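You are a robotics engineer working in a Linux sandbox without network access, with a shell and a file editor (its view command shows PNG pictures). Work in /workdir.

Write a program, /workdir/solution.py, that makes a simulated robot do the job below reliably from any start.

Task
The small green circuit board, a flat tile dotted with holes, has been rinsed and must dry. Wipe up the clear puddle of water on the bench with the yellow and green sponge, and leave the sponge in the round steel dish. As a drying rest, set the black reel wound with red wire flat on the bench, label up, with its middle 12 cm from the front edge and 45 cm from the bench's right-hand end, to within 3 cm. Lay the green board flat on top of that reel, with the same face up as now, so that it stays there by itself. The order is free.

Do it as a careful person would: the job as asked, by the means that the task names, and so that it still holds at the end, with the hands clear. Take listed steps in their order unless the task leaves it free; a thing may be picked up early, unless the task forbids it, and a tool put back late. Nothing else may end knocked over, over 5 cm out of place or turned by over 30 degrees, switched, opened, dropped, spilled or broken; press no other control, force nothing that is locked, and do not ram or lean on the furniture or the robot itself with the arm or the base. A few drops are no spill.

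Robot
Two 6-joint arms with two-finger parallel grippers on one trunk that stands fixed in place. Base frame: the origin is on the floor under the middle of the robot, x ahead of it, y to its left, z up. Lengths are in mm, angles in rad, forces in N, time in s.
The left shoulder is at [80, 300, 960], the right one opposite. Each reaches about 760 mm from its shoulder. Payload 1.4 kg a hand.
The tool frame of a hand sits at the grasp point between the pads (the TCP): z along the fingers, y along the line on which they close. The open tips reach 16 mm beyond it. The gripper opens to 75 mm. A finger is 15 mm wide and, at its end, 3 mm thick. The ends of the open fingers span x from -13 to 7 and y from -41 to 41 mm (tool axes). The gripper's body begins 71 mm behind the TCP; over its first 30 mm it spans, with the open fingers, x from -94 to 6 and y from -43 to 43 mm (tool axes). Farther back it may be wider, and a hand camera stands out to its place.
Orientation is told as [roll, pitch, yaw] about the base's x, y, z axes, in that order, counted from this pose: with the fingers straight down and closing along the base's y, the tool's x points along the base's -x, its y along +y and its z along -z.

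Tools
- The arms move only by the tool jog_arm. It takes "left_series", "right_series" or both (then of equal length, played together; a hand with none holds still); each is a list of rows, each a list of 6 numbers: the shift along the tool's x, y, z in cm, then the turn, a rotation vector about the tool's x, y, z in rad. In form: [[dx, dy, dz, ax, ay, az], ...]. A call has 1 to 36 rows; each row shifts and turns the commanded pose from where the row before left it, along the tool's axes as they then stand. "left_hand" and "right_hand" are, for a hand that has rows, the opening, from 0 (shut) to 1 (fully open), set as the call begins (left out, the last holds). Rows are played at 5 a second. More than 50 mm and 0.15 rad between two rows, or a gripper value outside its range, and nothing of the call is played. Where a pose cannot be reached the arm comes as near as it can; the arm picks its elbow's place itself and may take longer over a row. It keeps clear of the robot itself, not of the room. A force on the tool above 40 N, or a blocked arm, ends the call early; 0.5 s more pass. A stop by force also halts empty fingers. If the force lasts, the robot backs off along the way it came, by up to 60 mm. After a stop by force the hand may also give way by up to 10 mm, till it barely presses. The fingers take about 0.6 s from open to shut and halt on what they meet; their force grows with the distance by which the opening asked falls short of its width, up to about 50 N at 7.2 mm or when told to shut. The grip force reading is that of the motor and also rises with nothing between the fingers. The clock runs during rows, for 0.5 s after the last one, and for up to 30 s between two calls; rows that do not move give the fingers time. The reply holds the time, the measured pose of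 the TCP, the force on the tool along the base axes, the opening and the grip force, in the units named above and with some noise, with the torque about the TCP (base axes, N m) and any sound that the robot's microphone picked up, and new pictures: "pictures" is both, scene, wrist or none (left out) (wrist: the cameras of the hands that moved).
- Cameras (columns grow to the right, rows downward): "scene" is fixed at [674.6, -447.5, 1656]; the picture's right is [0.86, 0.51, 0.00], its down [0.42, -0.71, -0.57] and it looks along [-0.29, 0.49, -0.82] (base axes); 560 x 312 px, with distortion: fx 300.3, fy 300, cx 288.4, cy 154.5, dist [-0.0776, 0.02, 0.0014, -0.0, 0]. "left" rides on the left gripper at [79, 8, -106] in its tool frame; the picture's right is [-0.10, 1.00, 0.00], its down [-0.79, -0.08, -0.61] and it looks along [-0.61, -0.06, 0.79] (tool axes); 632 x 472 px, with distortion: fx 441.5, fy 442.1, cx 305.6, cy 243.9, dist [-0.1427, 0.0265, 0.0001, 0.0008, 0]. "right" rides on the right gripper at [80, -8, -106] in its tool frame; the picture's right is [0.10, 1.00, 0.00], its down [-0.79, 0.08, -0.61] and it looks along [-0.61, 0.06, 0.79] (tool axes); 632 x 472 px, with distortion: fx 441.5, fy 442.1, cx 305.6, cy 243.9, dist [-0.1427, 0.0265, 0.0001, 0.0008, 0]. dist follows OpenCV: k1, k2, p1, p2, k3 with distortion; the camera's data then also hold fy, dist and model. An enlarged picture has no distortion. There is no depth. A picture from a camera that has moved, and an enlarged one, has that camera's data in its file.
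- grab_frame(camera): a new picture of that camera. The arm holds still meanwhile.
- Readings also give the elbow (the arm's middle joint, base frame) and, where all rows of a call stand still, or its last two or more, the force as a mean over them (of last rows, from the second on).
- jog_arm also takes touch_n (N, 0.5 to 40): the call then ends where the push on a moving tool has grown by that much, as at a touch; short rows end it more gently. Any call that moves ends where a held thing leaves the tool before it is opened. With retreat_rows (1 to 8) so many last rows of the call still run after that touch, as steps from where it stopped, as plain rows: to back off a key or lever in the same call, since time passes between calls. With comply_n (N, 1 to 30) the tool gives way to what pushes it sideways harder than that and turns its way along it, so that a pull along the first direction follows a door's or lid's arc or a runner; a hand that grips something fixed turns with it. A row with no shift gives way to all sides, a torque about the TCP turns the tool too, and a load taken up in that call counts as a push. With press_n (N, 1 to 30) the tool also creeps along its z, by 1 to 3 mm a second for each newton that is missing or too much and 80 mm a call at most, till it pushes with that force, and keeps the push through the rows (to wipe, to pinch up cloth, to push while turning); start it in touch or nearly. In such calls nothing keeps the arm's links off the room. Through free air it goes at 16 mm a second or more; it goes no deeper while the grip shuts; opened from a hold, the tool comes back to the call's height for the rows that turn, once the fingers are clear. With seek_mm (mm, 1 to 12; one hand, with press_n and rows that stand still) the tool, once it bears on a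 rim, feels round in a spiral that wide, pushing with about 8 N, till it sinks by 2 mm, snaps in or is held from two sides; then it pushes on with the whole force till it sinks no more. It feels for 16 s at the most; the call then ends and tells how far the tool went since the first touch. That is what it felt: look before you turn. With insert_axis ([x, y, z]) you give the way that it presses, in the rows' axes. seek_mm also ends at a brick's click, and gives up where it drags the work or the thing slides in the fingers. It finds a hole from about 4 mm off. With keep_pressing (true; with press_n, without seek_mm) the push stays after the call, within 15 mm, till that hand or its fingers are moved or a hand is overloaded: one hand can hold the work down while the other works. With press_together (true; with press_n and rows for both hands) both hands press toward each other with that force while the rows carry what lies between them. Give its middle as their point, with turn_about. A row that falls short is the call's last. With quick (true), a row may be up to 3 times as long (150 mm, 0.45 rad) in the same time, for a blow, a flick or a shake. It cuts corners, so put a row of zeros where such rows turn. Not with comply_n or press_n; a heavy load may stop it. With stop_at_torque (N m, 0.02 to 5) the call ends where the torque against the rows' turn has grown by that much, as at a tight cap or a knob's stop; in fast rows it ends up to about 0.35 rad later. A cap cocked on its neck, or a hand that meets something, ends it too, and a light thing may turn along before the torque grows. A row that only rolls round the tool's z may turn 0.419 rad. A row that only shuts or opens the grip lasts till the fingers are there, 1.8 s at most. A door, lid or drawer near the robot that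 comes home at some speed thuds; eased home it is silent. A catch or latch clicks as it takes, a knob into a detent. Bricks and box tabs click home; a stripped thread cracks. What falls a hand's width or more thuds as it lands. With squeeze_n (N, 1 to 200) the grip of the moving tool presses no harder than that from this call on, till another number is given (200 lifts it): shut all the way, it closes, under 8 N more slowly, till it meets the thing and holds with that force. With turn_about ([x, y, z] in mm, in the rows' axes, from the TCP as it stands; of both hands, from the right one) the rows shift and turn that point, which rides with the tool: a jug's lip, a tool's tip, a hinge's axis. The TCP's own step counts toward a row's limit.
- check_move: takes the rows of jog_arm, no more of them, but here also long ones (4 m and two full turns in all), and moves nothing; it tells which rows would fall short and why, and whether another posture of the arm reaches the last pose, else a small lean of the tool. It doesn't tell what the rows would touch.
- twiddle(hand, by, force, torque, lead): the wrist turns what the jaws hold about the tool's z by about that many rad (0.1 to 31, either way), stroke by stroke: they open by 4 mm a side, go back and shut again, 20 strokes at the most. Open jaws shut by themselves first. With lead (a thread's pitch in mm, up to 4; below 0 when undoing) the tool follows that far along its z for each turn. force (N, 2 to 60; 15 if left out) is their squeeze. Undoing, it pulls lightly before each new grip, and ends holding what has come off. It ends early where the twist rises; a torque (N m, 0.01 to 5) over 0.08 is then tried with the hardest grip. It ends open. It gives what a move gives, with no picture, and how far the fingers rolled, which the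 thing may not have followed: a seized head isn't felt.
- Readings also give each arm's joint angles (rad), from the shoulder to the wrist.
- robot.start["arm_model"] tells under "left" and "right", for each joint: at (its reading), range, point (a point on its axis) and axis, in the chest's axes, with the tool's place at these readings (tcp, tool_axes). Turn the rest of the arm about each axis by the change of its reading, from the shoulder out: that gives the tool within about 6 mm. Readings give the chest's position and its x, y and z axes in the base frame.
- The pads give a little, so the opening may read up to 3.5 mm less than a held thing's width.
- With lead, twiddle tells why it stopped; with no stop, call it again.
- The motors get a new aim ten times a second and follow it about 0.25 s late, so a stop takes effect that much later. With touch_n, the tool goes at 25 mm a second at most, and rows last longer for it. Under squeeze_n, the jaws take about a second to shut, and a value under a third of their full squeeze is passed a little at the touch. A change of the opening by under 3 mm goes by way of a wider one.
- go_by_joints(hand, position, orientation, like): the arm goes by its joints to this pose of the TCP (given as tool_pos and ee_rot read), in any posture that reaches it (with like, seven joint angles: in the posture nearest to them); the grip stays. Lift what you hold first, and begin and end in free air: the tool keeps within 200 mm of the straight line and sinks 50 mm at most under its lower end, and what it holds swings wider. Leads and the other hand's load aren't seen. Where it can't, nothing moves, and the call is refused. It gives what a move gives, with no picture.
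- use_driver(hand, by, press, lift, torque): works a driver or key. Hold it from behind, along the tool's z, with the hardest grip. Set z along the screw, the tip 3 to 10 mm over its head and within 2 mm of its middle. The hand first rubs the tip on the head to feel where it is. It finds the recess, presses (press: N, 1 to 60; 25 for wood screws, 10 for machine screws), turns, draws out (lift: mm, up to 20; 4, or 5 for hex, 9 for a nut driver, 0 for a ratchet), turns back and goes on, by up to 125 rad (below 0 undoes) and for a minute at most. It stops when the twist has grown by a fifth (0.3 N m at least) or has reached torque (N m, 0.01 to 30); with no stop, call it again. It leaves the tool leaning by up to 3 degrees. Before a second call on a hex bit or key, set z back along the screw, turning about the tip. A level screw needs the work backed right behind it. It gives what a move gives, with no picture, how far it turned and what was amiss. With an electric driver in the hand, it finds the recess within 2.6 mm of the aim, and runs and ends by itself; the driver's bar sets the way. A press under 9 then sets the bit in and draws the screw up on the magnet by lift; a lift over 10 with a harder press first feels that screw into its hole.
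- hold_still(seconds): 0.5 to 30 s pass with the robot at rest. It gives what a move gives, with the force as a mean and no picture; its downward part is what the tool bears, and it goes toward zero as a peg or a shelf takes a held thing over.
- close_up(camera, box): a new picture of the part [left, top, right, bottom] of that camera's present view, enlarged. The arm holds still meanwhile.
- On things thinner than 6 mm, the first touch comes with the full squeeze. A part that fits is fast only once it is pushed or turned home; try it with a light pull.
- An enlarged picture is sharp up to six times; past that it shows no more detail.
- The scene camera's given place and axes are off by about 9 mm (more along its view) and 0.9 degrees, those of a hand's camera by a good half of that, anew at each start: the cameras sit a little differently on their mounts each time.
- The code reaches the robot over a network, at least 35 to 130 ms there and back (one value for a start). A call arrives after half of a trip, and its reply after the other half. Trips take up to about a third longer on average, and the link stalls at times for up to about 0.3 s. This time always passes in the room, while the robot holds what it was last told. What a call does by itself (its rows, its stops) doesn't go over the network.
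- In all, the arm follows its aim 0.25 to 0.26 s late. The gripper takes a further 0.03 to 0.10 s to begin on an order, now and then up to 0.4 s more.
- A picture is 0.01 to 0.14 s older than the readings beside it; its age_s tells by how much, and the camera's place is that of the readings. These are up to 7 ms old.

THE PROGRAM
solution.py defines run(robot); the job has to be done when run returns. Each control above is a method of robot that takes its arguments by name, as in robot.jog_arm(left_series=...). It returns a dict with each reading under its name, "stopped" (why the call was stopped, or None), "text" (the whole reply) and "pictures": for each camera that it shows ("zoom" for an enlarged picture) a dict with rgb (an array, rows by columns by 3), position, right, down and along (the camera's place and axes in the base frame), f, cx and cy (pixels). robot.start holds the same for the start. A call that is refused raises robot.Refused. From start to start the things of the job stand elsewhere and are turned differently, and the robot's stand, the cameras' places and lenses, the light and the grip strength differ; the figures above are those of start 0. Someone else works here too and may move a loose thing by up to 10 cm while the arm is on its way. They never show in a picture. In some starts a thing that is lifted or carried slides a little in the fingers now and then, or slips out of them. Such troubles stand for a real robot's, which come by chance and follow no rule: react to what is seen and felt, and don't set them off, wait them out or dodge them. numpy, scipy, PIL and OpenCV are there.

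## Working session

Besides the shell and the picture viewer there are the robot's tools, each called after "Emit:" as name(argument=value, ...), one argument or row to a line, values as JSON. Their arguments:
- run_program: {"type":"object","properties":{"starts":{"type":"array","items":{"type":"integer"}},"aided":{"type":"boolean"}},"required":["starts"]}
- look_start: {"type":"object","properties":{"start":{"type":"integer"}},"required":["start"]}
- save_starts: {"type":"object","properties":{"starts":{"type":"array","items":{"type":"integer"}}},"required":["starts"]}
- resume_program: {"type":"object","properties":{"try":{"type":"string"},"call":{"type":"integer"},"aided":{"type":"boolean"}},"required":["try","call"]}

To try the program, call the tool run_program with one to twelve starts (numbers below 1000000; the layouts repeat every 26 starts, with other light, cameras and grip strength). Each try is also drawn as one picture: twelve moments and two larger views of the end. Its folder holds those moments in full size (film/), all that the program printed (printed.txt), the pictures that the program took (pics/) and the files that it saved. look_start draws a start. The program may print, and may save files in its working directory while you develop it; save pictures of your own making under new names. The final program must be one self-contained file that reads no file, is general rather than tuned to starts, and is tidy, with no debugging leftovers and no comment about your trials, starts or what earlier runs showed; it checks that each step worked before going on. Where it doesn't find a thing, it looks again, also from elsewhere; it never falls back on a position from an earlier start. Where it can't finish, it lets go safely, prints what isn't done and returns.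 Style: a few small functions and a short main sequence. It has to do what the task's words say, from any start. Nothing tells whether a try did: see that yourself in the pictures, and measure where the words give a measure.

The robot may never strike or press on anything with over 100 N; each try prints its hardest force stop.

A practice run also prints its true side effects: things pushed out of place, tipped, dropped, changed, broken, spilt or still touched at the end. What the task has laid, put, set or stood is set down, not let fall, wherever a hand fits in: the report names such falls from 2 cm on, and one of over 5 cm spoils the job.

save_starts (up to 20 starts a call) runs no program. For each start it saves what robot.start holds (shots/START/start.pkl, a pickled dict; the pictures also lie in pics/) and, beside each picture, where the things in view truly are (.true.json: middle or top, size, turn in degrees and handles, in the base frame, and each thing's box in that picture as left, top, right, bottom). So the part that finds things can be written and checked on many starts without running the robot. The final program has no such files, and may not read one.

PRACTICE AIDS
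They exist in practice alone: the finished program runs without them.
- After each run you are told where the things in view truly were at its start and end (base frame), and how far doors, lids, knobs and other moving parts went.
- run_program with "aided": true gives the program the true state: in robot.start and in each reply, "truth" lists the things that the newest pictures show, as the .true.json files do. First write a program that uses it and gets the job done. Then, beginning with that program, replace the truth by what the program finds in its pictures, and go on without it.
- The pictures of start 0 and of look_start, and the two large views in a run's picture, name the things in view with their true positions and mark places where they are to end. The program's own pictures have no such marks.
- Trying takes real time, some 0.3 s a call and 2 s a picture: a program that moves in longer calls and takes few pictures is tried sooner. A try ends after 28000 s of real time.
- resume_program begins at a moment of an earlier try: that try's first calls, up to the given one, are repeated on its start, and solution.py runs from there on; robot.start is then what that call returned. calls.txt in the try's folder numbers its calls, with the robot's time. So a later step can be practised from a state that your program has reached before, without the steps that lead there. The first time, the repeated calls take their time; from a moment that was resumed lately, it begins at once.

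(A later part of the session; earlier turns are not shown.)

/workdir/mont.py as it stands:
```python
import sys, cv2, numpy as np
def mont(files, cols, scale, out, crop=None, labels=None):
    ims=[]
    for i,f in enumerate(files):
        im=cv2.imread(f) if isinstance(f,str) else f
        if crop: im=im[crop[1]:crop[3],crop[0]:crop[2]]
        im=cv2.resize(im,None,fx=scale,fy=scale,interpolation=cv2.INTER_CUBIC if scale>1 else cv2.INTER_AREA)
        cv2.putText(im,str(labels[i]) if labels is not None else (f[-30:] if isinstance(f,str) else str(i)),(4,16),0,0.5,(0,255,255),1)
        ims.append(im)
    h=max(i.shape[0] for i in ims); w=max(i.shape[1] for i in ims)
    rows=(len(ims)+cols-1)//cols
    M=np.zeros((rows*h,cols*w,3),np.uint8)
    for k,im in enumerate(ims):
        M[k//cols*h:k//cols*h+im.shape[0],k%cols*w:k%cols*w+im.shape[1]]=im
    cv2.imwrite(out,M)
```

Emit:
run_program(
  starts=[260,261,262,263,264,265,266,267,268,269,270,271],
)

```text
start 260: the program ran to its end; ended at 292 s after 187 calls; force stops 0; side effects: none; picture: runs/025_start260/film.png
truly, at the start (base frame, mm): sponge middle [482.0, -38.0, 876.0]; steel parts dish middle [446.0, -239.0, 881.0], turned 70.0 degrees; red wire reel middle [480.0, 210.0, 875.0], turned -90.0 degrees; lab bench top top [450.0, 350.0, 860.0], turned -90.0 degrees; green practice board middle [520.0, 90.0, 864.0], turned -90.0 degrees; rechargeable aa cell middle [600.0, 200.0, 867.0], turned 8.0 degrees; rechargeable aa cell middle [615.0, 235.0, 867.0], turned -18.0 degrees; cell tester middle [630.0, 330.0, 880.0], turned -90.0 degrees; 680 ohm resistor strip middle [600.0, 430.0, 861.0], turned -73.0 degrees; rechargeable aa cell middle [595.0, 145.0, 867.0],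 turned 40.0 degrees; rechargeable aa cell middle [650.0, 160.0, 867.0], turned -65.0 degrees; insulating tape middle [680.0, 440.0, 869.0], turned -90.0 degrees; cross screwdriver middle [600.0, 0.0, 875.0], turned -85.0 degrees; pliers middle [613.0, 578.0, 868.0], turned -80.0 degrees; scale tare button middle [727.0, 110.0, 888.0], slid to -0.0 (shut 0.0, open 2.0); cell charger middle [790.0, 330.0, 881.0], turned -90.0 degrees
truly, at the end (base frame, mm): sponge middle [445.0, -237.0, 890.0]; steel parts dish middle [446.0, -239.0, 881.0], turned 70.0 degrees; red wire reel middle [426.0, 29.0, 875.0], turned -115.0 degrees; lab bench top top [450.0, 350.0, 860.0], turned -90.0 degrees; green practice board middle [428.0, 27.0, 887.0], turned -126.0 degrees; 680 ohm resistor strip middle [600.0, 430.0, 861.0], turned -73.0 degrees; rechargeable aa cell middle [600.0, 200.0, 867.0], turned 8.0 degrees; rechargeable aa cell middle [615.0, 235.0, 867.0], turned -18.0 degrees; cell tester middle [630.0, 330.0, 880.0], turned -90.0 degrees; rechargeable aa cell middle [595.0, 145.0, 867.0], turned 40.0 degrees; rechargeable aa cell middle [650.0, 160.0, 867.0], turned -65.0 degrees; pliers middle [613.0, 578.0, 868.0], turned -80.0 degrees; insulating tape middle [680.0, 440.0, 869.0], turned -90.0 degrees
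truly, parts that move: scale tare button slides from 0 (shut) to 2 (open) mm: -0 at the start, -0 to -0 on the way, -0 at the end; cell test button slides from 0 (shut) to 2 (open) mm: -0 at the start, -0 to -0 on the way, -0 at the end; scale power button slides from 0 (shut) to 2 (open) mm: -0 at the start, -0 to -0 on the way, -0 at the end; tester spring contact slides from 0 (shut) to 5 (open) mm: -0 at the start, -0 to -0 on the way, -0 at the end; charger spring contact slides from 0 (shut) to 5 (open) mm: -0 at the start, -0 to -0 on the way, -0 at the end

start 261: the program ran to its end; ended at 399 s after 250 calls; force stops 0; side effects: none; picture: runs/025_start261/film.png
truly, at the start (base frame, mm): sponge middle [495.0, -25.0, 876.0]; steel parts dish middle [581.0, -211.0, 881.0], turned -88.0 degrees; red wire reel middle [530.0, 210.0, 875.0], turned -90.0 degrees; lab bench top top [500.0, 350.0, 860.0], turned -90.0 degrees; green practice board middle [570.0, 90.0, 864.0], turned -90.0 degrees; rechargeable aa cell middle [650.0, 200.0, 867.0], turned 8.0 degrees; rechargeable aa cell middle [665.0, 235.0, 867.0], turned -18.0 degrees; rechargeable aa cell middle [645.0, 145.0, 867.0], turned 40.0 degrees; rechargeable aa cell middle [700.0, 160.0, 867.0], turned -65.0 degrees; cross screwdriver middle [650.0, 0.0, 875.0], turned -85.0 degrees; scale power button middle [777.0, 170.0, 888.0], slid to -0.0 (shut 0.0, open 2.0); scale tare button middle [777.0, 110.0, 888.0], slid to -0.0 (shut 0.0, open 2.0); marker pen middle [715.0, 0.0, 869.0], turned -76.0 degrees; safety goggles middle [830.0, -100.0, 897.0], turned -90.0 degrees
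truly, at the end (base frame, mm): sponge middle [586.0, -212.0, 890.0]; steel parts dish middle [581.0, -211.0, 881.0], turned -88.0 degrees; red wire reel middle [473.0, 28.0, 875.0], turned -109.0 degrees; green practice board middle [475.0, 26.0, 887.0], turned -123.0 degrees; rechargeable aa cell middle [650.0, 200.0, 867.0], turned 8.0 degrees; rechargeable aa cell middle [665.0, 235.0, 867.0], turned -18.0 degrees; rechargeable aa cell middle [645.0, 145.0, 867.0], turned 40.0 degrees
truly, parts that move: scale power button slides from 0 (shut) to 2 (open) mm: -0 at the start, -0 to -0 on the way, -0 at the end; scale tare button slides from 0 (shut) to 2 (open) mm: -0 at the start, -0 to -0 on the way, -0 at the end; cell test button slides from 0 (shut) to 2 (open) mm: -0 at the start, -0 to -0 on the way, -0 at the end; tester spring contact slides from 0 (shut) to 5 (open) mm: -0 at the start, -0 to -0 on the way, -0 at the end; flux remover bottle trigger turns from 0 (shut) to 20 (open) degrees: -0 at the start, -0 to -0 on the way, -0 at the end; charger spring contact slides from 0 (shut) to 5 (open) mm: -0 at the start, -0 to -0 on the way, -0 at the end
Trouble: the reel is not where it was

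start 262: the program ran to its end; ended at 411 s after 243 calls; force stops 0; side effects: none; picture: runs/025_start262/film.png
truly, at the start (base frame, mm): sponge middle [609.0, -47.0, 876.0]; steel parts dish middle [460.0, -112.0, 881.0], turned -5.0 degrees; red wire reel middle [580.0, 260.0, 875.0], turned -90.0 degrees; lab bench top top [550.0, 400.0, 860.0], turned -90.0 degrees; green practice board middle [620.0, 140.0, 864.0], turned -90.0 degrees; rechargeable aa cell middle [700.0, 250.0, 867.0], turned 8.0 degrees; rechargeable aa cell middle [695.0, 195.0, 867.0], turned 40.0 degrees; rechargeable aa cell middle [715.0, 285.0, 867.0], turned -18.0 degrees; cell test button middle [730.0, 358.0, 891.0], slid to -0.0 (shut 0.0, open 2.0); cell tester middle [730.0, 380.0, 880.0], turned -90.0 degrees; 680 ohm resistor strip middle [700.0, 480.0, 861.0], turned -73.0 degrees; rechargeable aa cell middle [750.0, 210.0, 867.0], turned -65.0 degrees; cross screwdriver middle [700.0, 50.0, 875.0], turned -85.0 degrees; insulating tape middle [780.0, 490.0, 869.0], turned -90.0 degrees; scale power button middle [827.0, 220.0, 888.0], slid to -0.0 (shut 0.0, open 2.0); marker pen middle [765.0, 50.0, 869.0], turned -76.0 degrees
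truly, at the end (base frame, mm): sponge middle [465.0, -114.0, 890.0]; steel parts dish middle [460.0, -112.0, 881.0], turned -5.0 degrees; red wire reel middle [519.0, 70.0, 875.0], turned -112.0 degrees; lab bench top top [550.0, 400.0, 860.0], turned -90.0 degrees; green practice board middle [520.0, 68.0, 887.0], turned -116.0 degrees
truly, parts that move: cell test button slides from 0 (shut) to 2 (open) mm: -0 at the start, -0 to -0 on the way, -0 at the end; scale power button slides from 0 (shut) to 2 (open) mm: -0 at the start, -0 to -0 on the way, -0 at the end; tester spring contact slides from 0 (shut) to 5 (open) mm: -0 at the start, -0 to -0 on the way, -0 at the end; scale tare button slides from 0 (shut) to 2 (open) mm: -0 at the start, -0 to -0 on the way, -0 at the end

start 263: the program ran to its end; ended at 295 s after 191 calls; force stops 0; side effects: none; picture: runs/025_start263/film.png
truly, at the start (base frame, mm): sponge middle [476.0, 1.0, 876.0]; steel parts dish middle [480.0, -194.0, 881.0], turned -140.0 degrees; red wire reel middle [530.0, 260.0, 875.0], turned -90.0 degrees; lab bench top top [500.0, 400.0, 860.0], turned -90.0 degrees; green practice board middle [570.0, 140.0, 864.0], turned -90.0 degrees; rechargeable aa cell middle [650.0, 250.0, 867.0], turned 8.0 degrees; rechargeable aa cell middle [665.0, 285.0, 867.0], turned -18.0 degrees; rechargeable aa cell middle [645.0, 195.0, 867.0], turned 40.0 degrees; cell tester middle [680.0, 380.0, 880.0], turned -90.0 degrees; 680 ohm resistor strip middle [650.0, 480.0, 861.0], turned -73.0 degrees; rechargeable aa cell middle [700.0, 210.0, 867.0], turned -65.0 degrees; cross screwdriver middle [650.0, 50.0, 875.0], turned -85.0 degrees; insulating tape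 middle [730.0, 490.0, 869.0], turned -90.0 degrees; scale power button middle [777.0, 220.0, 888.0], slid to -0.0 (shut 0.0, open 2.0); scale tare button middle [777.0, 160.0, 888.0], slid to -0.0 (shut 0.0, open 2.0); marker pen middle [715.0, 50.0, 869.0], turned -76.0 degrees
truly, at the end (base frame, mm): sponge middle [487.0, -198.0, 890.0]; steel parts dish middle [480.0, -194.0, 881.0], turned -140.0 degrees; red wire reel middle [472.0, 77.0, 875.0], turned -114.0 degrees; lab bench top top [500.0, 400.0, 860.0], turned -90.0 degrees; green practice board middle [473.0, 74.0, 887.0], turned -118.0 degrees; rechargeable aa cell middle [650.0, 250.0, 867.0], turned 8.0 degrees; rechargeable aa cell middle [645.0, 195.0, 867.0], turned 40.0 degrees; rechargeable aa cell middle [665.0, 285.0, 867.0], turned -18.0 degrees; cell tester middle [680.0, 380.0, 880.0], turned -90.0 degrees; 680 ohm resistor strip middle [650.0, 480.0, 861.0], turned -73.0 degrees
truly, parts that move: scale power button slides from 0 (shut) to 2 (open) mm: -0 at the start, -0 to -0 on the way, -0 at the end; scale tare button slides from 0 (shut) to 2 (open) mm: -0 at the start, -0 to -0 on the way, -0 at the end; cell test button slides from 0 (shut) to 2 (open) mm: -0 at the start, -0 to -0 on the way, -0 at the end; tester spring contact slides from 0 (shut) to 5 (open) mm: -0 at the start, -0 to -0 on the way, -0 at the end

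start 264: the program ran to its end; ended at 294 s after 185 calls; force stops 0; side effects: none; picture: runs/025_start264/film.png
truly, at the start (base frame, mm): sponge middle [462.0, 3.0, 876.0]; steel parts dish middle [508.0, -225.0, 881.0], turned 86.0 degrees; red wire reel middle [530.0, 210.0, 875.0], turned -90.0 degrees; green practice board middle [570.0, 90.0, 864.0], turned -90.0 degrees; rechargeable aa cell middle [650.0, 200.0, 867.0], turned 8.0 degrees; rechargeable aa cell middle [665.0, 235.0, 867.0], turned -18.0 degrees; rechargeable aa cell middle [645.0, 145.0, 867.0], turned 40.0 degrees; rechargeable aa cell middle [700.0, 160.0, 867.0], turned -65.0 degrees; cross screwdriver middle [650.0, 0.0, 875.0], turned -85.0 degrees; scale power button middle [777.0, 170.0, 888.0], slid to -0.0 (shut 0.0, open 2.0); scale tare button middle [777.0, 110.0, 888.0], slid to -0.0 (shut 0.0, open 2.0); marker pen middle [715.0, 0.0, 869.0], turned -76.0 degrees; safety goggles middle [830.0, -100.0, 897.0], turned -90.0 degrees
truly, at the end (base frame, mm): sponge middle [510.0, -227.0, 890.0]; steel parts dish middle [508.0, -225.0, 881.0], turned 85.0 degrees; red wire reel middle [471.0, 27.0, 875.0], turned -110.0 degrees; green practice board middle [471.0, 25.0, 887.0], turned -123.0 degrees; rechargeable aa cell middle [650.0, 200.0, 867.0], turned 8.0 degrees; rechargeable aa cell middle [665.0, 235.0, 867.0], turned -18.0 degrees; rechargeable aa cell middle [645.0, 145.0, 867.0], turned 40.0 degrees
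truly, parts that move: scale power button slides from 0 (shut) to 2 (open) mm: -0 at the start, -0 to -0 on the way, -0 at the end; scale tare button slides from 0 (shut) to 2 (open) mm: -0 at the start, -0 to -0 on the way, -0 at the end; cell test button slides from 0 (shut) to 2 (open) mm: -0 at the start, -0 to -0 on the way, -0 at the end; tester spring contact slides from 0 (shut) to 5 (open) mm: -0 at the start, -0 to -0 on the way, -0 at the end; charger spring contact slides from 0 (shut) to 5 (open) mm: -0 at the start, -0 to -0 on the way, -0 at the end

start 265: the program ran to its end; ended at 282 s after 189 calls; force stops 0; side effects: none; picture: runs/025_start265/film.png
truly, at the start (base frame, mm): sponge middle [444.0, -23.0, 876.0]; steel parts dish middle [377.0, -190.0, 881.0], turned -67.0 degrees; red wire reel middle [480.0, 210.0, 875.0], turned -90.0 degrees; lab bench top top [450.0, 350.0, 860.0], turned -90.0 degrees; green practice board middle [520.0, 90.0, 864.0], turned -90.0 degrees; rechargeable aa cell middle [600.0, 200.0, 867.0], turned 8.0 degrees; rechargeable aa cell middle [615.0, 235.0, 867.0], turned -18.0 degrees; cell tester middle [630.0, 330.0, 880.0], turned -90.0 degrees; rechargeable aa cell middle [595.0, 145.0, 867.0], turned 40.0 degrees; rechargeable aa cell middle [650.0, 160.0, 867.0], turned -65.0 degrees; insulating tape middle [680.0, 440.0, 869.0], turned -90.0 degrees; safety goggles middle [780.0, -100.0, 897.0], turned -90.0 degrees; cross screwdriver middle [600.0, 0.0, 875.0], turned -85.0 degrees; marker pen middle [665.0, 0.0, 869.0], turned -76.0 degrees; pliers middle [613.0, 578.0, 868.0], turned -80.0 degrees; scale tare button middle [727.0, 110.0, 888.0], slid to -0.0 (shut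 0.0, open 2.0)
truly, at the end (base frame, mm): sponge middle [379.0, -190.0, 890.0]; steel parts dish middle [377.0, -190.0, 881.0], turned -67.0 degrees; red wire reel middle [424.0, 28.0, 875.0], turned -115.0 degrees; green practice board middle [426.0, 26.0, 887.0], turned -126.0 degrees; rechargeable aa cell middle [600.0, 200.0, 867.0], turned 8.0 degrees; rechargeable aa cell middle [595.0, 145.0, 867.0], turned 40.0 degrees; rechargeable aa cell middle [650.0, 160.0, 867.0], turned -65.0 degrees
truly, parts that move: scale tare button slides from 0 (shut) to 2 (open) mm: -0 at the start, -0 to -0 on the way, -0 at the end; flux remover bottle trigger turns from 0 (shut) to 20 (open) degrees: -0 at the start, -0 to -0 on the way, -0 at the end; scale power button slides from 0 (shut) to 2 (open) mm: -0 at the start, -0 to -0 on the way, -0 at the end; tester spring contact slides from 0 (shut) to 5 (open) mm: -0 at the start, -0 to -0 on the way, -0 at the end; cell test button slides from 0 (shut) to 2 (open) mm: -0 at the start, -0 to -0 on the way, -0 at the end

start 266: the program ran to its end; ended at 288 s after 189 calls; force stops 0; side effects: none; picture: runs/025_start266/film.png
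truly, at the start (base frame, mm): sponge middle [373.0, -33.0, 876.0]; steel parts dish middle [432.0, -254.0, 881.0], turned 136.0 degrees; red wire reel middle [480.0, 210.0, 875.0], turned -90.0 degrees; lab bench top top [450.0, 350.0, 860.0], turned -90.0 degrees; green practice board middle [520.0, 90.0, 864.0], turned -90.0 degrees; rechargeable aa cell middle [600.0, 200.0, 867.0], turned 8.0 degrees; rechargeable aa cell middle [615.0, 235.0, 867.0], turned -18.0 degrees; cell tester middle [630.0, 330.0, 880.0], turned -90.0 degrees; rechargeable aa cell middle [595.0, 145.0, 867.0], turned 40.0 degrees; rechargeable aa cell middle [650.0, 160.0, 867.0], turned -65.0 degrees; pliers middle [613.0, 578.0, 868.0], turned -80.0 degrees; cross screwdriver middle [600.0, 0.0, 875.0], turned -85.0 degrees; scale power button middle [727.0, 170.0, 888.0], slid to -0.0 (shut 0.0, open 2.0); scale tare button middle [727.0, 110.0, 888.0], slid to -0.0 (shut 0.0, open 2.0); marker pen middle [665.0, 0.0, 869.0], turned -76.0 degrees; bench scale middle [790.0, 140.0, 874.0], turned -90.0 degrees
truly, at the end (base frame, mm): sponge middle [434.0, -252.0, 890.0]; steel parts dish middle [432.0, -254.0, 881.0], turned 136.0 degrees; red wire reel middle [422.0, 36.0, 875.0], turned -112.0 degrees; green practice board middle [425.0, 32.0, 887.0], turned -125.0 degrees; rechargeable aa cell middle [600.0, 200.0, 867.0], turned 8.0 degrees; rechargeable aa cell middle [615.0, 235.0, 867.0], turned -18.0 degrees; rechargeable aa cell middle [595.0, 145.0, 867.0], turned 40.0 degrees; rechargeable aa cell middle [650.0, 160.0, 867.0], turned -65.0 degrees; cross screwdriver middle [600.0, 0.0, 875.0], turned -85.0 degrees
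truly, parts that move: scale power button slides from 0 (shut) to 2 (open) mm: -0 at the start, -0 to -0 on the way, -0 at the end; scale tare button slides from 0 (shut) to 2 (open) mm: -0 at the start, -0 to -0 on the way, -0 at the end; cell test button slides from 0 (shut) to 2 (open) mm: -0 at the start, -0 to -0 on the way, -0 at the end; tester spring contact slides from 0 (shut) to 5 (open) mm: -0 at the start, -0 to -0 on the way, -0 at the end; charger spring contact slides from 0 (shut) to 5 (open) mm: -0 at the start, -0 to -0 on the way, -0 at the end

start 267: the program ran to its end; ended at 296 s after 197 calls; force stops 0; side effects: none; picture: runs/025_start267/film.png
truly, at the start (base frame, mm): sponge middle [509.0, -53.0, 876.0]; steel parts dish middle [416.0, -234.0, 881.0], turned 130.0 degrees; red wire reel middle [480.0, 210.0, 875.0], turned -90.0 degrees; green practice board middle [520.0, 90.0, 864.0], turned -90.0 degrees; rechargeable aa cell middle [600.0, 200.0, 867.0], turned 8.0 degrees; rechargeable aa cell middle [615.0, 235.0, 867.0], turned -18.0 degrees; rechargeable aa cell middle [595.0, 145.0, 867.0], turned 40.0 degrees; rechargeable aa cell middle [650.0, 160.0, 867.0], turned -65.0 degrees; safety goggles middle [780.0, -100.0, 897.0], turned -90.0 degrees; cross screwdriver middle [600.0, 0.0, 875.0], turned -85.0 degrees; marker pen middle [665.0, 0.0, 869.0], turned -76.0 degrees; pliers middle [613.0, 578.0, 868.0], turned -80.0 degrees; bench scale middle [790.0, 140.0, 874.0], turned -90.0 degrees
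truly, at the end (base frame, mm): sponge middle [424.0, -237.0, 890.0]; steel parts dish middle [416.0, -234.0, 881.0], turned 130.0 degrees; red wire reel middle [418.0, 31.0, 875.0], turned -113.0 degrees; lab bench top top [450.0, 350.0, 860.0], turned -90.0 degrees; green practice board middle [418.0, 28.0, 887.0], turned -126.0 degrees; rechargeable aa cell middle [600.0, 200.0, 867.0], turned 8.0 degrees; rechargeable aa cell middle [615.0, 235.0, 867.0], turned -18.0 degrees; rechargeable aa cell middle [595.0, 145.0, 867.0], turned 40.0 degrees; rechargeable aa cell middle [650.0, 160.0, 867.0], turned -65.0 degrees
truly, parts that move: cell test button slides from 0 (shut) to 2 (open) mm: -0 at the start, -0 to -0 on the way, -0 at the end; scale power button slides from 0 (shut) to 2 (open) mm: -0 at the start, -0 to -0 on the way, -0 at the end; scale tare button slides from 0 (shut) to 2 (open) mm: -0 at the start, -0 to -0 on the way, -0 at the end; tester spring contact slides from 0 (shut) to 5 (open) mm: -0 at the start, -0 to -0 on the way, -0 at the end; charger spring contact slides from 0 (shut) to 5 (open) mm: -0 at the start, -0 to -0 on the way, -0 at the end

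start 268: the program ran to its end; ended at 325 s after 207 calls; force stops 0; side effects: none; picture: runs/025_start268/film.png
truly, at the start (base frame, mm): sponge middle [510.0, -30.0, 876.0]; steel parts dish middle [540.0, -239.0, 881.0], turned -109.0 degrees; red wire reel middle [530.0, 210.0, 875.0], turned -90.0 degrees; lab bench top top [500.0, 350.0, 860.0], turned -90.0 degrees; green practice board middle [570.0, 90.0, 864.0], turned -90.0 degrees; rechargeable aa cell middle [645.0, 145.0, 867.0], turned 40.0 degrees; cross screwdriver middle [650.0, 0.0, 875.0], turned -85.0 degrees
truly, at the end (base frame, mm): sponge middle [539.0, -241.0, 890.0]; steel parts dish middle [540.0, -239.0, 881.0], turned -109.0 degrees; red wire reel middle [473.0, 22.0, 875.0], turned -114.0 degrees; lab bench top top [500.0, 350.0, 860.0], turned -90.0 degrees; green practice board middle [474.0, 20.0, 887.0], turned -124.0 degrees; rechargeable aa cell middle [650.0, 200.0, 867.0], turned 8.0 degrees; rechargeable aa cell middle [645.0, 145.0, 867.0], turned 40.0 degrees
truly, parts that move: scale tare button slides from 0 (shut) to 2 (open) mm: -0 at the start, -0 to -0 on the way, -0 at the end; scale power button slides from 0 (shut) to 2 (open) mm: -0 at the start, -0 to -0 on the way, -0 at the end; cell test button slides from 0 (shut) to 2 (open) mm: -0 at the start, -0 to -0 on the way, -0 at the end; tester spring contact slides from 0 (shut) to 5 (open) mm: -0 at the start, -0 to -0 on the way, -0 at the end; charger spring contact slides from 0 (shut) to 5 (open) mm: -0 at the start, -0 to -0 on the way, -0 at the end

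start 269: the program ran to its end; ended at 295 s after 189 calls; force stops 0; side effects: none; picture: runs/025_start269/film.png
truly, at the start (base frame, mm): sponge middle [437.0, -12.0, 876.0]; steel parts dish middle [448.0, -247.0, 881.0], turned 42.0 degrees; red wire reel middle [480.0, 210.0, 875.0], turned -90.0 degrees; green practice board middle [520.0, 90.0, 864.0], turned -90.0 degrees; rechargeable aa cell middle [600.0, 200.0, 867.0], turned 8.0 degrees; rechargeable aa cell middle [615.0, 235.0, 867.0], turned -18.0 degrees; cell tester middle [630.0, 330.0, 880.0], turned -90.0 degrees; 680 ohm resistor strip middle [600.0, 430.0, 861.0], turned -73.0 degrees; rechargeable aa cell middle [595.0, 145.0, 867.0], turned 40.0 degrees; rechargeable aa cell middle [650.0, 160.0, 867.0], turned -65.0 degrees; insulating tape middle [680.0, 440.0, 869.0], turned -90.0 degrees; cross screwdriver middle [600.0, 0.0, 875.0], turned -85.0 degrees; pliers middle [613.0, 578.0, 868.0], turned -80.0 degrees; cell charger middle [790.0, 330.0, 881.0], turned -90.0 degrees; marker pen middle [665.0, 0.0, 869.0], turned -76.0 degrees; bench scale middle [790.0, 140.0, 874.0], turned -90.0 degrees
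truly, at the end (base frame, mm): sponge middle [451.0, -250.0, 890.0]; steel parts dish middle [448.0, -247.0, 881.0], turned 42.0 degrees; red wire reel middle [420.0, 29.0, 875.0], turned -111.0 degrees; lab bench top top [450.0, 350.0, 860.0], turned -90.0 degrees; green practice board middle [421.0, 26.0, 887.0], turned -127.0 degrees; 680 ohm resistor strip middle [600.0, 430.0, 861.0], turned -73.0 degrees; rechargeable aa cell middle [600.0, 200.0, 867.0], turned 8.0 degrees; rechargeable aa cell middle [615.0, 235.0, 867.0], turned -18.0 degrees; cell tester middle [630.0, 330.0, 880.0], turned -90.0 degrees; rechargeable aa cell middle [595.0, 145.0, 867.0], turned 40.0 degrees; rechargeable aa cell middle [650.0, 160.0, 867.0], turned -65.0 degrees; insulating tape middle [680.0, 440.0, 869.0], turned -90.0 degrees; pliers middle [613.0, 578.0, 868.0], turned -80.0 degrees; cross screwdriver middle [600.0, 0.0, 875.0], turned -85.0 degrees
truly, parts that move: scale power button slides from 0 (shut) to 2 (open) mm: -0 at the start, -0 to -0 on the way, -0 at the end; scale tare button slides from 0 (shut) to 2 (open) mm: -0 at the start, -0 to -0 on the way, -0 at the end; cell test button slides from 0 (shut) to 2 (open) mm: -0 at the start, -0 to -0 on the way, -0 at the end; tester spring contact slides from 0 (shut) to 5 (open) mm: -0 at the start, -0 to -0 on the way, -0 at the end

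start 270: the program ran to its end; ended at 286 s after 191 calls; force stops 0; side effects: none; picture: runs/025_start270/film.png
truly, at the start (base frame, mm): sponge middle [398.0, -81.0, 876.0]; steel parts dish middle [468.0, -251.0, 881.0], turned 140.0 degrees; red wire reel middle [480.0, 210.0, 875.0], turned -90.0 degrees; lab bench top top [450.0, 350.0, 860.0], turned -90.0 degrees; green practice board middle [520.0, 90.0, 864.0], turned -90.0 degrees; rechargeable aa cell middle [600.0, 200.0, 867.0], turned 8.0 degrees; rechargeable aa cell middle [615.0, 235.0, 867.0], turned -18.0 degrees; cell tester middle [630.0, 330.0, 880.0], turned -90.0 degrees; 680 ohm resistor strip middle [600.0, 430.0, 861.0], turned -73.0 degrees; rechargeable aa cell middle [595.0, 145.0, 867.0], turned 40.0 degrees; cross screwdriver middle [600.0, 0.0, 875.0], turned -85.0 degrees; pliers middle [613.0, 578.0, 868.0], turned -80.0 degrees; marker pen middle [665.0, 0.0, 869.0], turned -76.0 degrees
truly, at the end (base frame, mm): sponge middle [470.0, -252.0, 890.0]; steel parts dish middle [468.0, -251.0, 881.0], turned 140.0 degrees; red wire reel middle [422.0, 28.0, 875.0], turned -114.0 degrees; lab bench top top [450.0, 350.0, 860.0], turned -90.0 degrees; green practice board middle [423.0, 24.0, 887.0], turned -126.0 degrees; 680 ohm resistor strip middle [600.0, 430.0, 861.0], turned -73.0 degrees; rechargeable aa cell middle [600.0, 200.0, 867.0], turned 8.0 degrees; rechargeable aa cell middle [615.0, 235.0, 867.0], turned -18.0 degrees; cell tester middle [630.0, 330.0, 880.0], turned -90.0 degrees; rechargeable aa cell middle [595.0, 145.0, 867.0], turned 40.0 degrees; rechargeable aa cell middle [650.0, 160.0, 867.0], turned -65.0 degrees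; pliers middle [613.0, 578.0, 868.0], turned -80.0 degrees
truly, parts that move: cell test button slides from 0 (shut) to 2 (open) mm: -0 at the start, -0 to -0 on the way, -0 at the end; scale power button slides from 0 (shut) to 2 (open) mm: -0 at the start, -0 to -0 on the way, -0 at the end; scale tare button slides from 0 (shut) to 2 (open) mm: -0 at the start, -0 to -0 on the way, -0 at the end; tester spring contact slides from 0 (shut) to 5 (open) mm: -0 at the start, -0 to -0 on the way, -0 at the end; charger spring contact slides from 0 (shut) to 5 (open) mm: -0 at the start, -0 to -0 on the way, -0 at the end

start 271: the program ran to its end; ended at 299 s after 188 calls; force stops 0; side effects: none; picture: runs/025_start271/film.png
truly, at the start (base frame, mm): sponge middle [478.0, -78.0, 876.0]; steel parts dish middle [486.0, -291.0, 881.0], turned -138.0 degrees; red wire reel middle [530.0, 160.0, 875.0], turned -90.0 degrees; lab bench top top [500.0, 300.0, 860.0], turned -90.0 degrees; green practice board middle [570.0, 40.0, 864.0], turned -90.0 degrees; 680 ohm resistor strip middle [650.0, 380.0, 861.0], turned -73.0 degrees; cell tester middle [680.0, 280.0, 880.0], turned -90.0 degrees; rechargeable aa cell middle [665.0, 185.0, 867.0], turned -18.0 degrees; rechargeable aa cell middle [650.0, 150.0, 867.0], turned 8.0 degrees; rechargeable aa cell middle [645.0, 95.0, 867.0], turned 40.0 degrees; pliers middle [663.0, 528.0, 868.0], turned -80.0 degrees; cross screwdriver middle [650.0, -50.0, 875.0], turned -85.0 degrees
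truly, at the end (base frame, mm): sponge middle [488.0, -290.0, 890.0]; steel parts dish middle [486.0, -291.0, 881.0], turned -138.0 degrees; red wire reel middle [471.0, -18.0, 875.0], turned -112.0 degrees; lab bench top top [500.0, 300.0, 860.0], turned -90.0 degrees; green practice board middle [472.0, -22.0, 887.0], turned -128.0 degrees; 680 ohm resistor strip middle [650.0, 380.0, 861.0], turned -73.0 degrees; cell tester middle [680.0, 280.0, 880.0], turned -90.0 degrees; rechargeable aa cell middle [650.0, 150.0, 867.0], turned 8.0 degrees; rechargeable aa cell middle [665.0, 185.0, 867.0], turned -18.0 degrees
truly, parts that move: cell test button slides from 0 (shut) to 2 (open) mm: -0 at the start, -0 to -0 on the way, -0 at the end; scale power button slides from 0 (shut) to 2 (open) mm: -0 at the start, -0 to -0 on the way, -0 at the end; scale tare button slides from 0 (shut) to 2 (open) mm: -0 at the start, -0 to -0 on the way, -0 at the end; tester spring contact slides from 0 (shut) to 5 (open) mm: -0 at the start, -0 to -0 on the way, -0 at the end
```

```bash
cd /workdir && ls runs/025_start261/ runs/025_start261/film && ls runs/025_start261/pics/*.png | xargs -n1 basename | tr '\n' ' ' && cat > ends.py <<'E'
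from dev import *
import sys
F=[]
for r in sorted(glob.glob('runs/'+sys.argv[1]+'*')):
    F.append(sorted(glob.glob(r+'/pics/*_left.png'),key=lambda f:int(f.split('/')[-1].split('_')[0]))[-1])
mont(F,4,0.55,'v/a.png')
E
python ends.py 025
```

```text
runs/025_start261/:
calls.txt
film
film.png
pics
printed.txt
solution.py

runs/025_start261/film:
00_0s.png
01_18s.png
02_63s.png
03_82s.png
04_99s.png
05_130s.png
06_155s.png
07_196s.png
08_232s.png
09_275s.png
10_343s.png
11_399s.png
000_left.png 000_right.png 000_scene.png 005_left.png 011_left.png 014_left.png 018_left.png 021_right.png 026_right.png 030_right.png 033_right.png 037_right.png 042_left.png 047_right.png 051_right.png 056_right.png 097_left.png 107_right.png 119_right.png 124_left.png 127_left.png 132_left.png 165_right.png 169_left.png 172_left.png 176_left.png 179_left.png 195_left.png 213_right.png 218_left.png 221_left.png 224_left.png 227_left.png 231_left.png 235_left.png 238_left.png 241_left.png 244_left.png 263_left.png 278_right.png 282_left.png 285_left.png 
```

View /workdir/v/a.png

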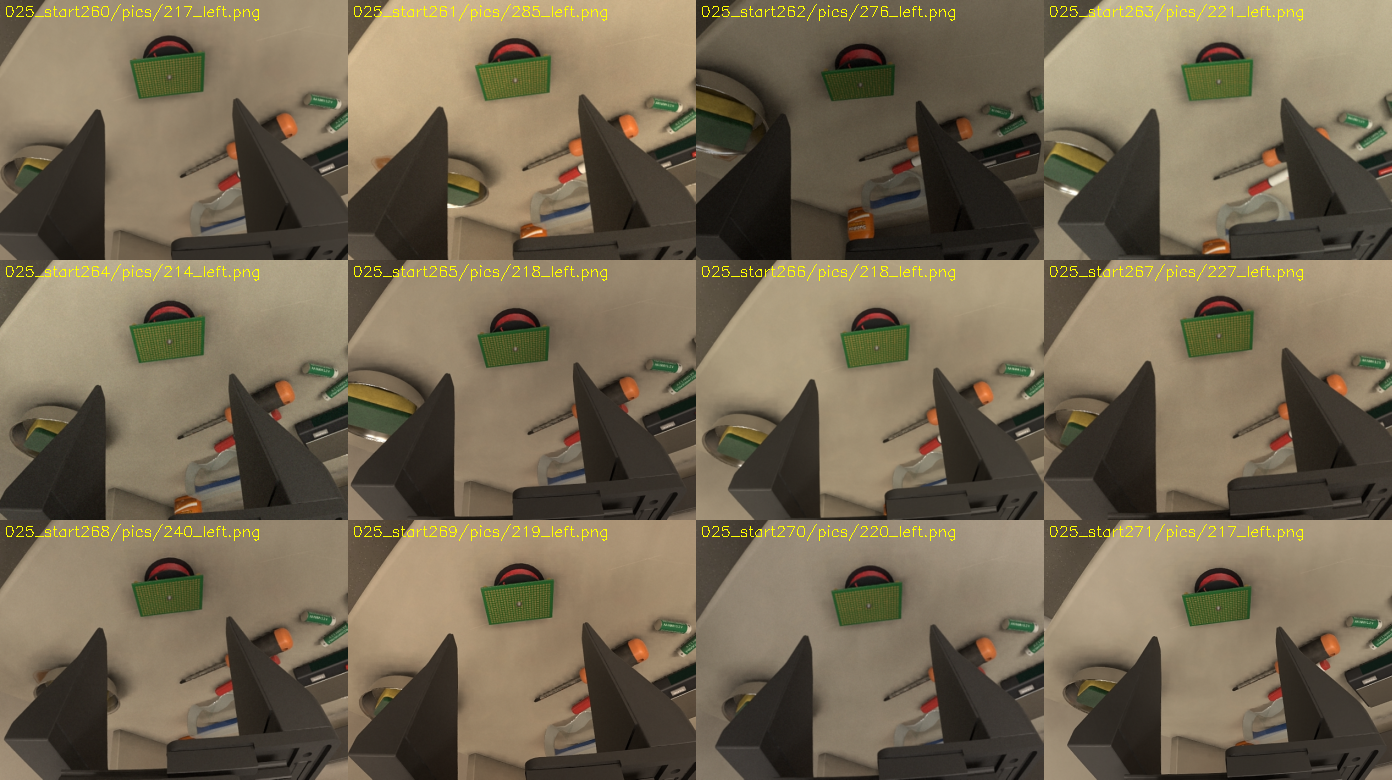

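```bash
cd /workdir && python - <<'E'
from dev import *
R='runs/025_start261/pics/'
mont([R+f+'_left.png' for f in ('169','172','176','179','195','218','221','224','227','231','235','238','241','244','263','282')],4,0.55,'v/a.png')
E
```

```text
(no output)
```

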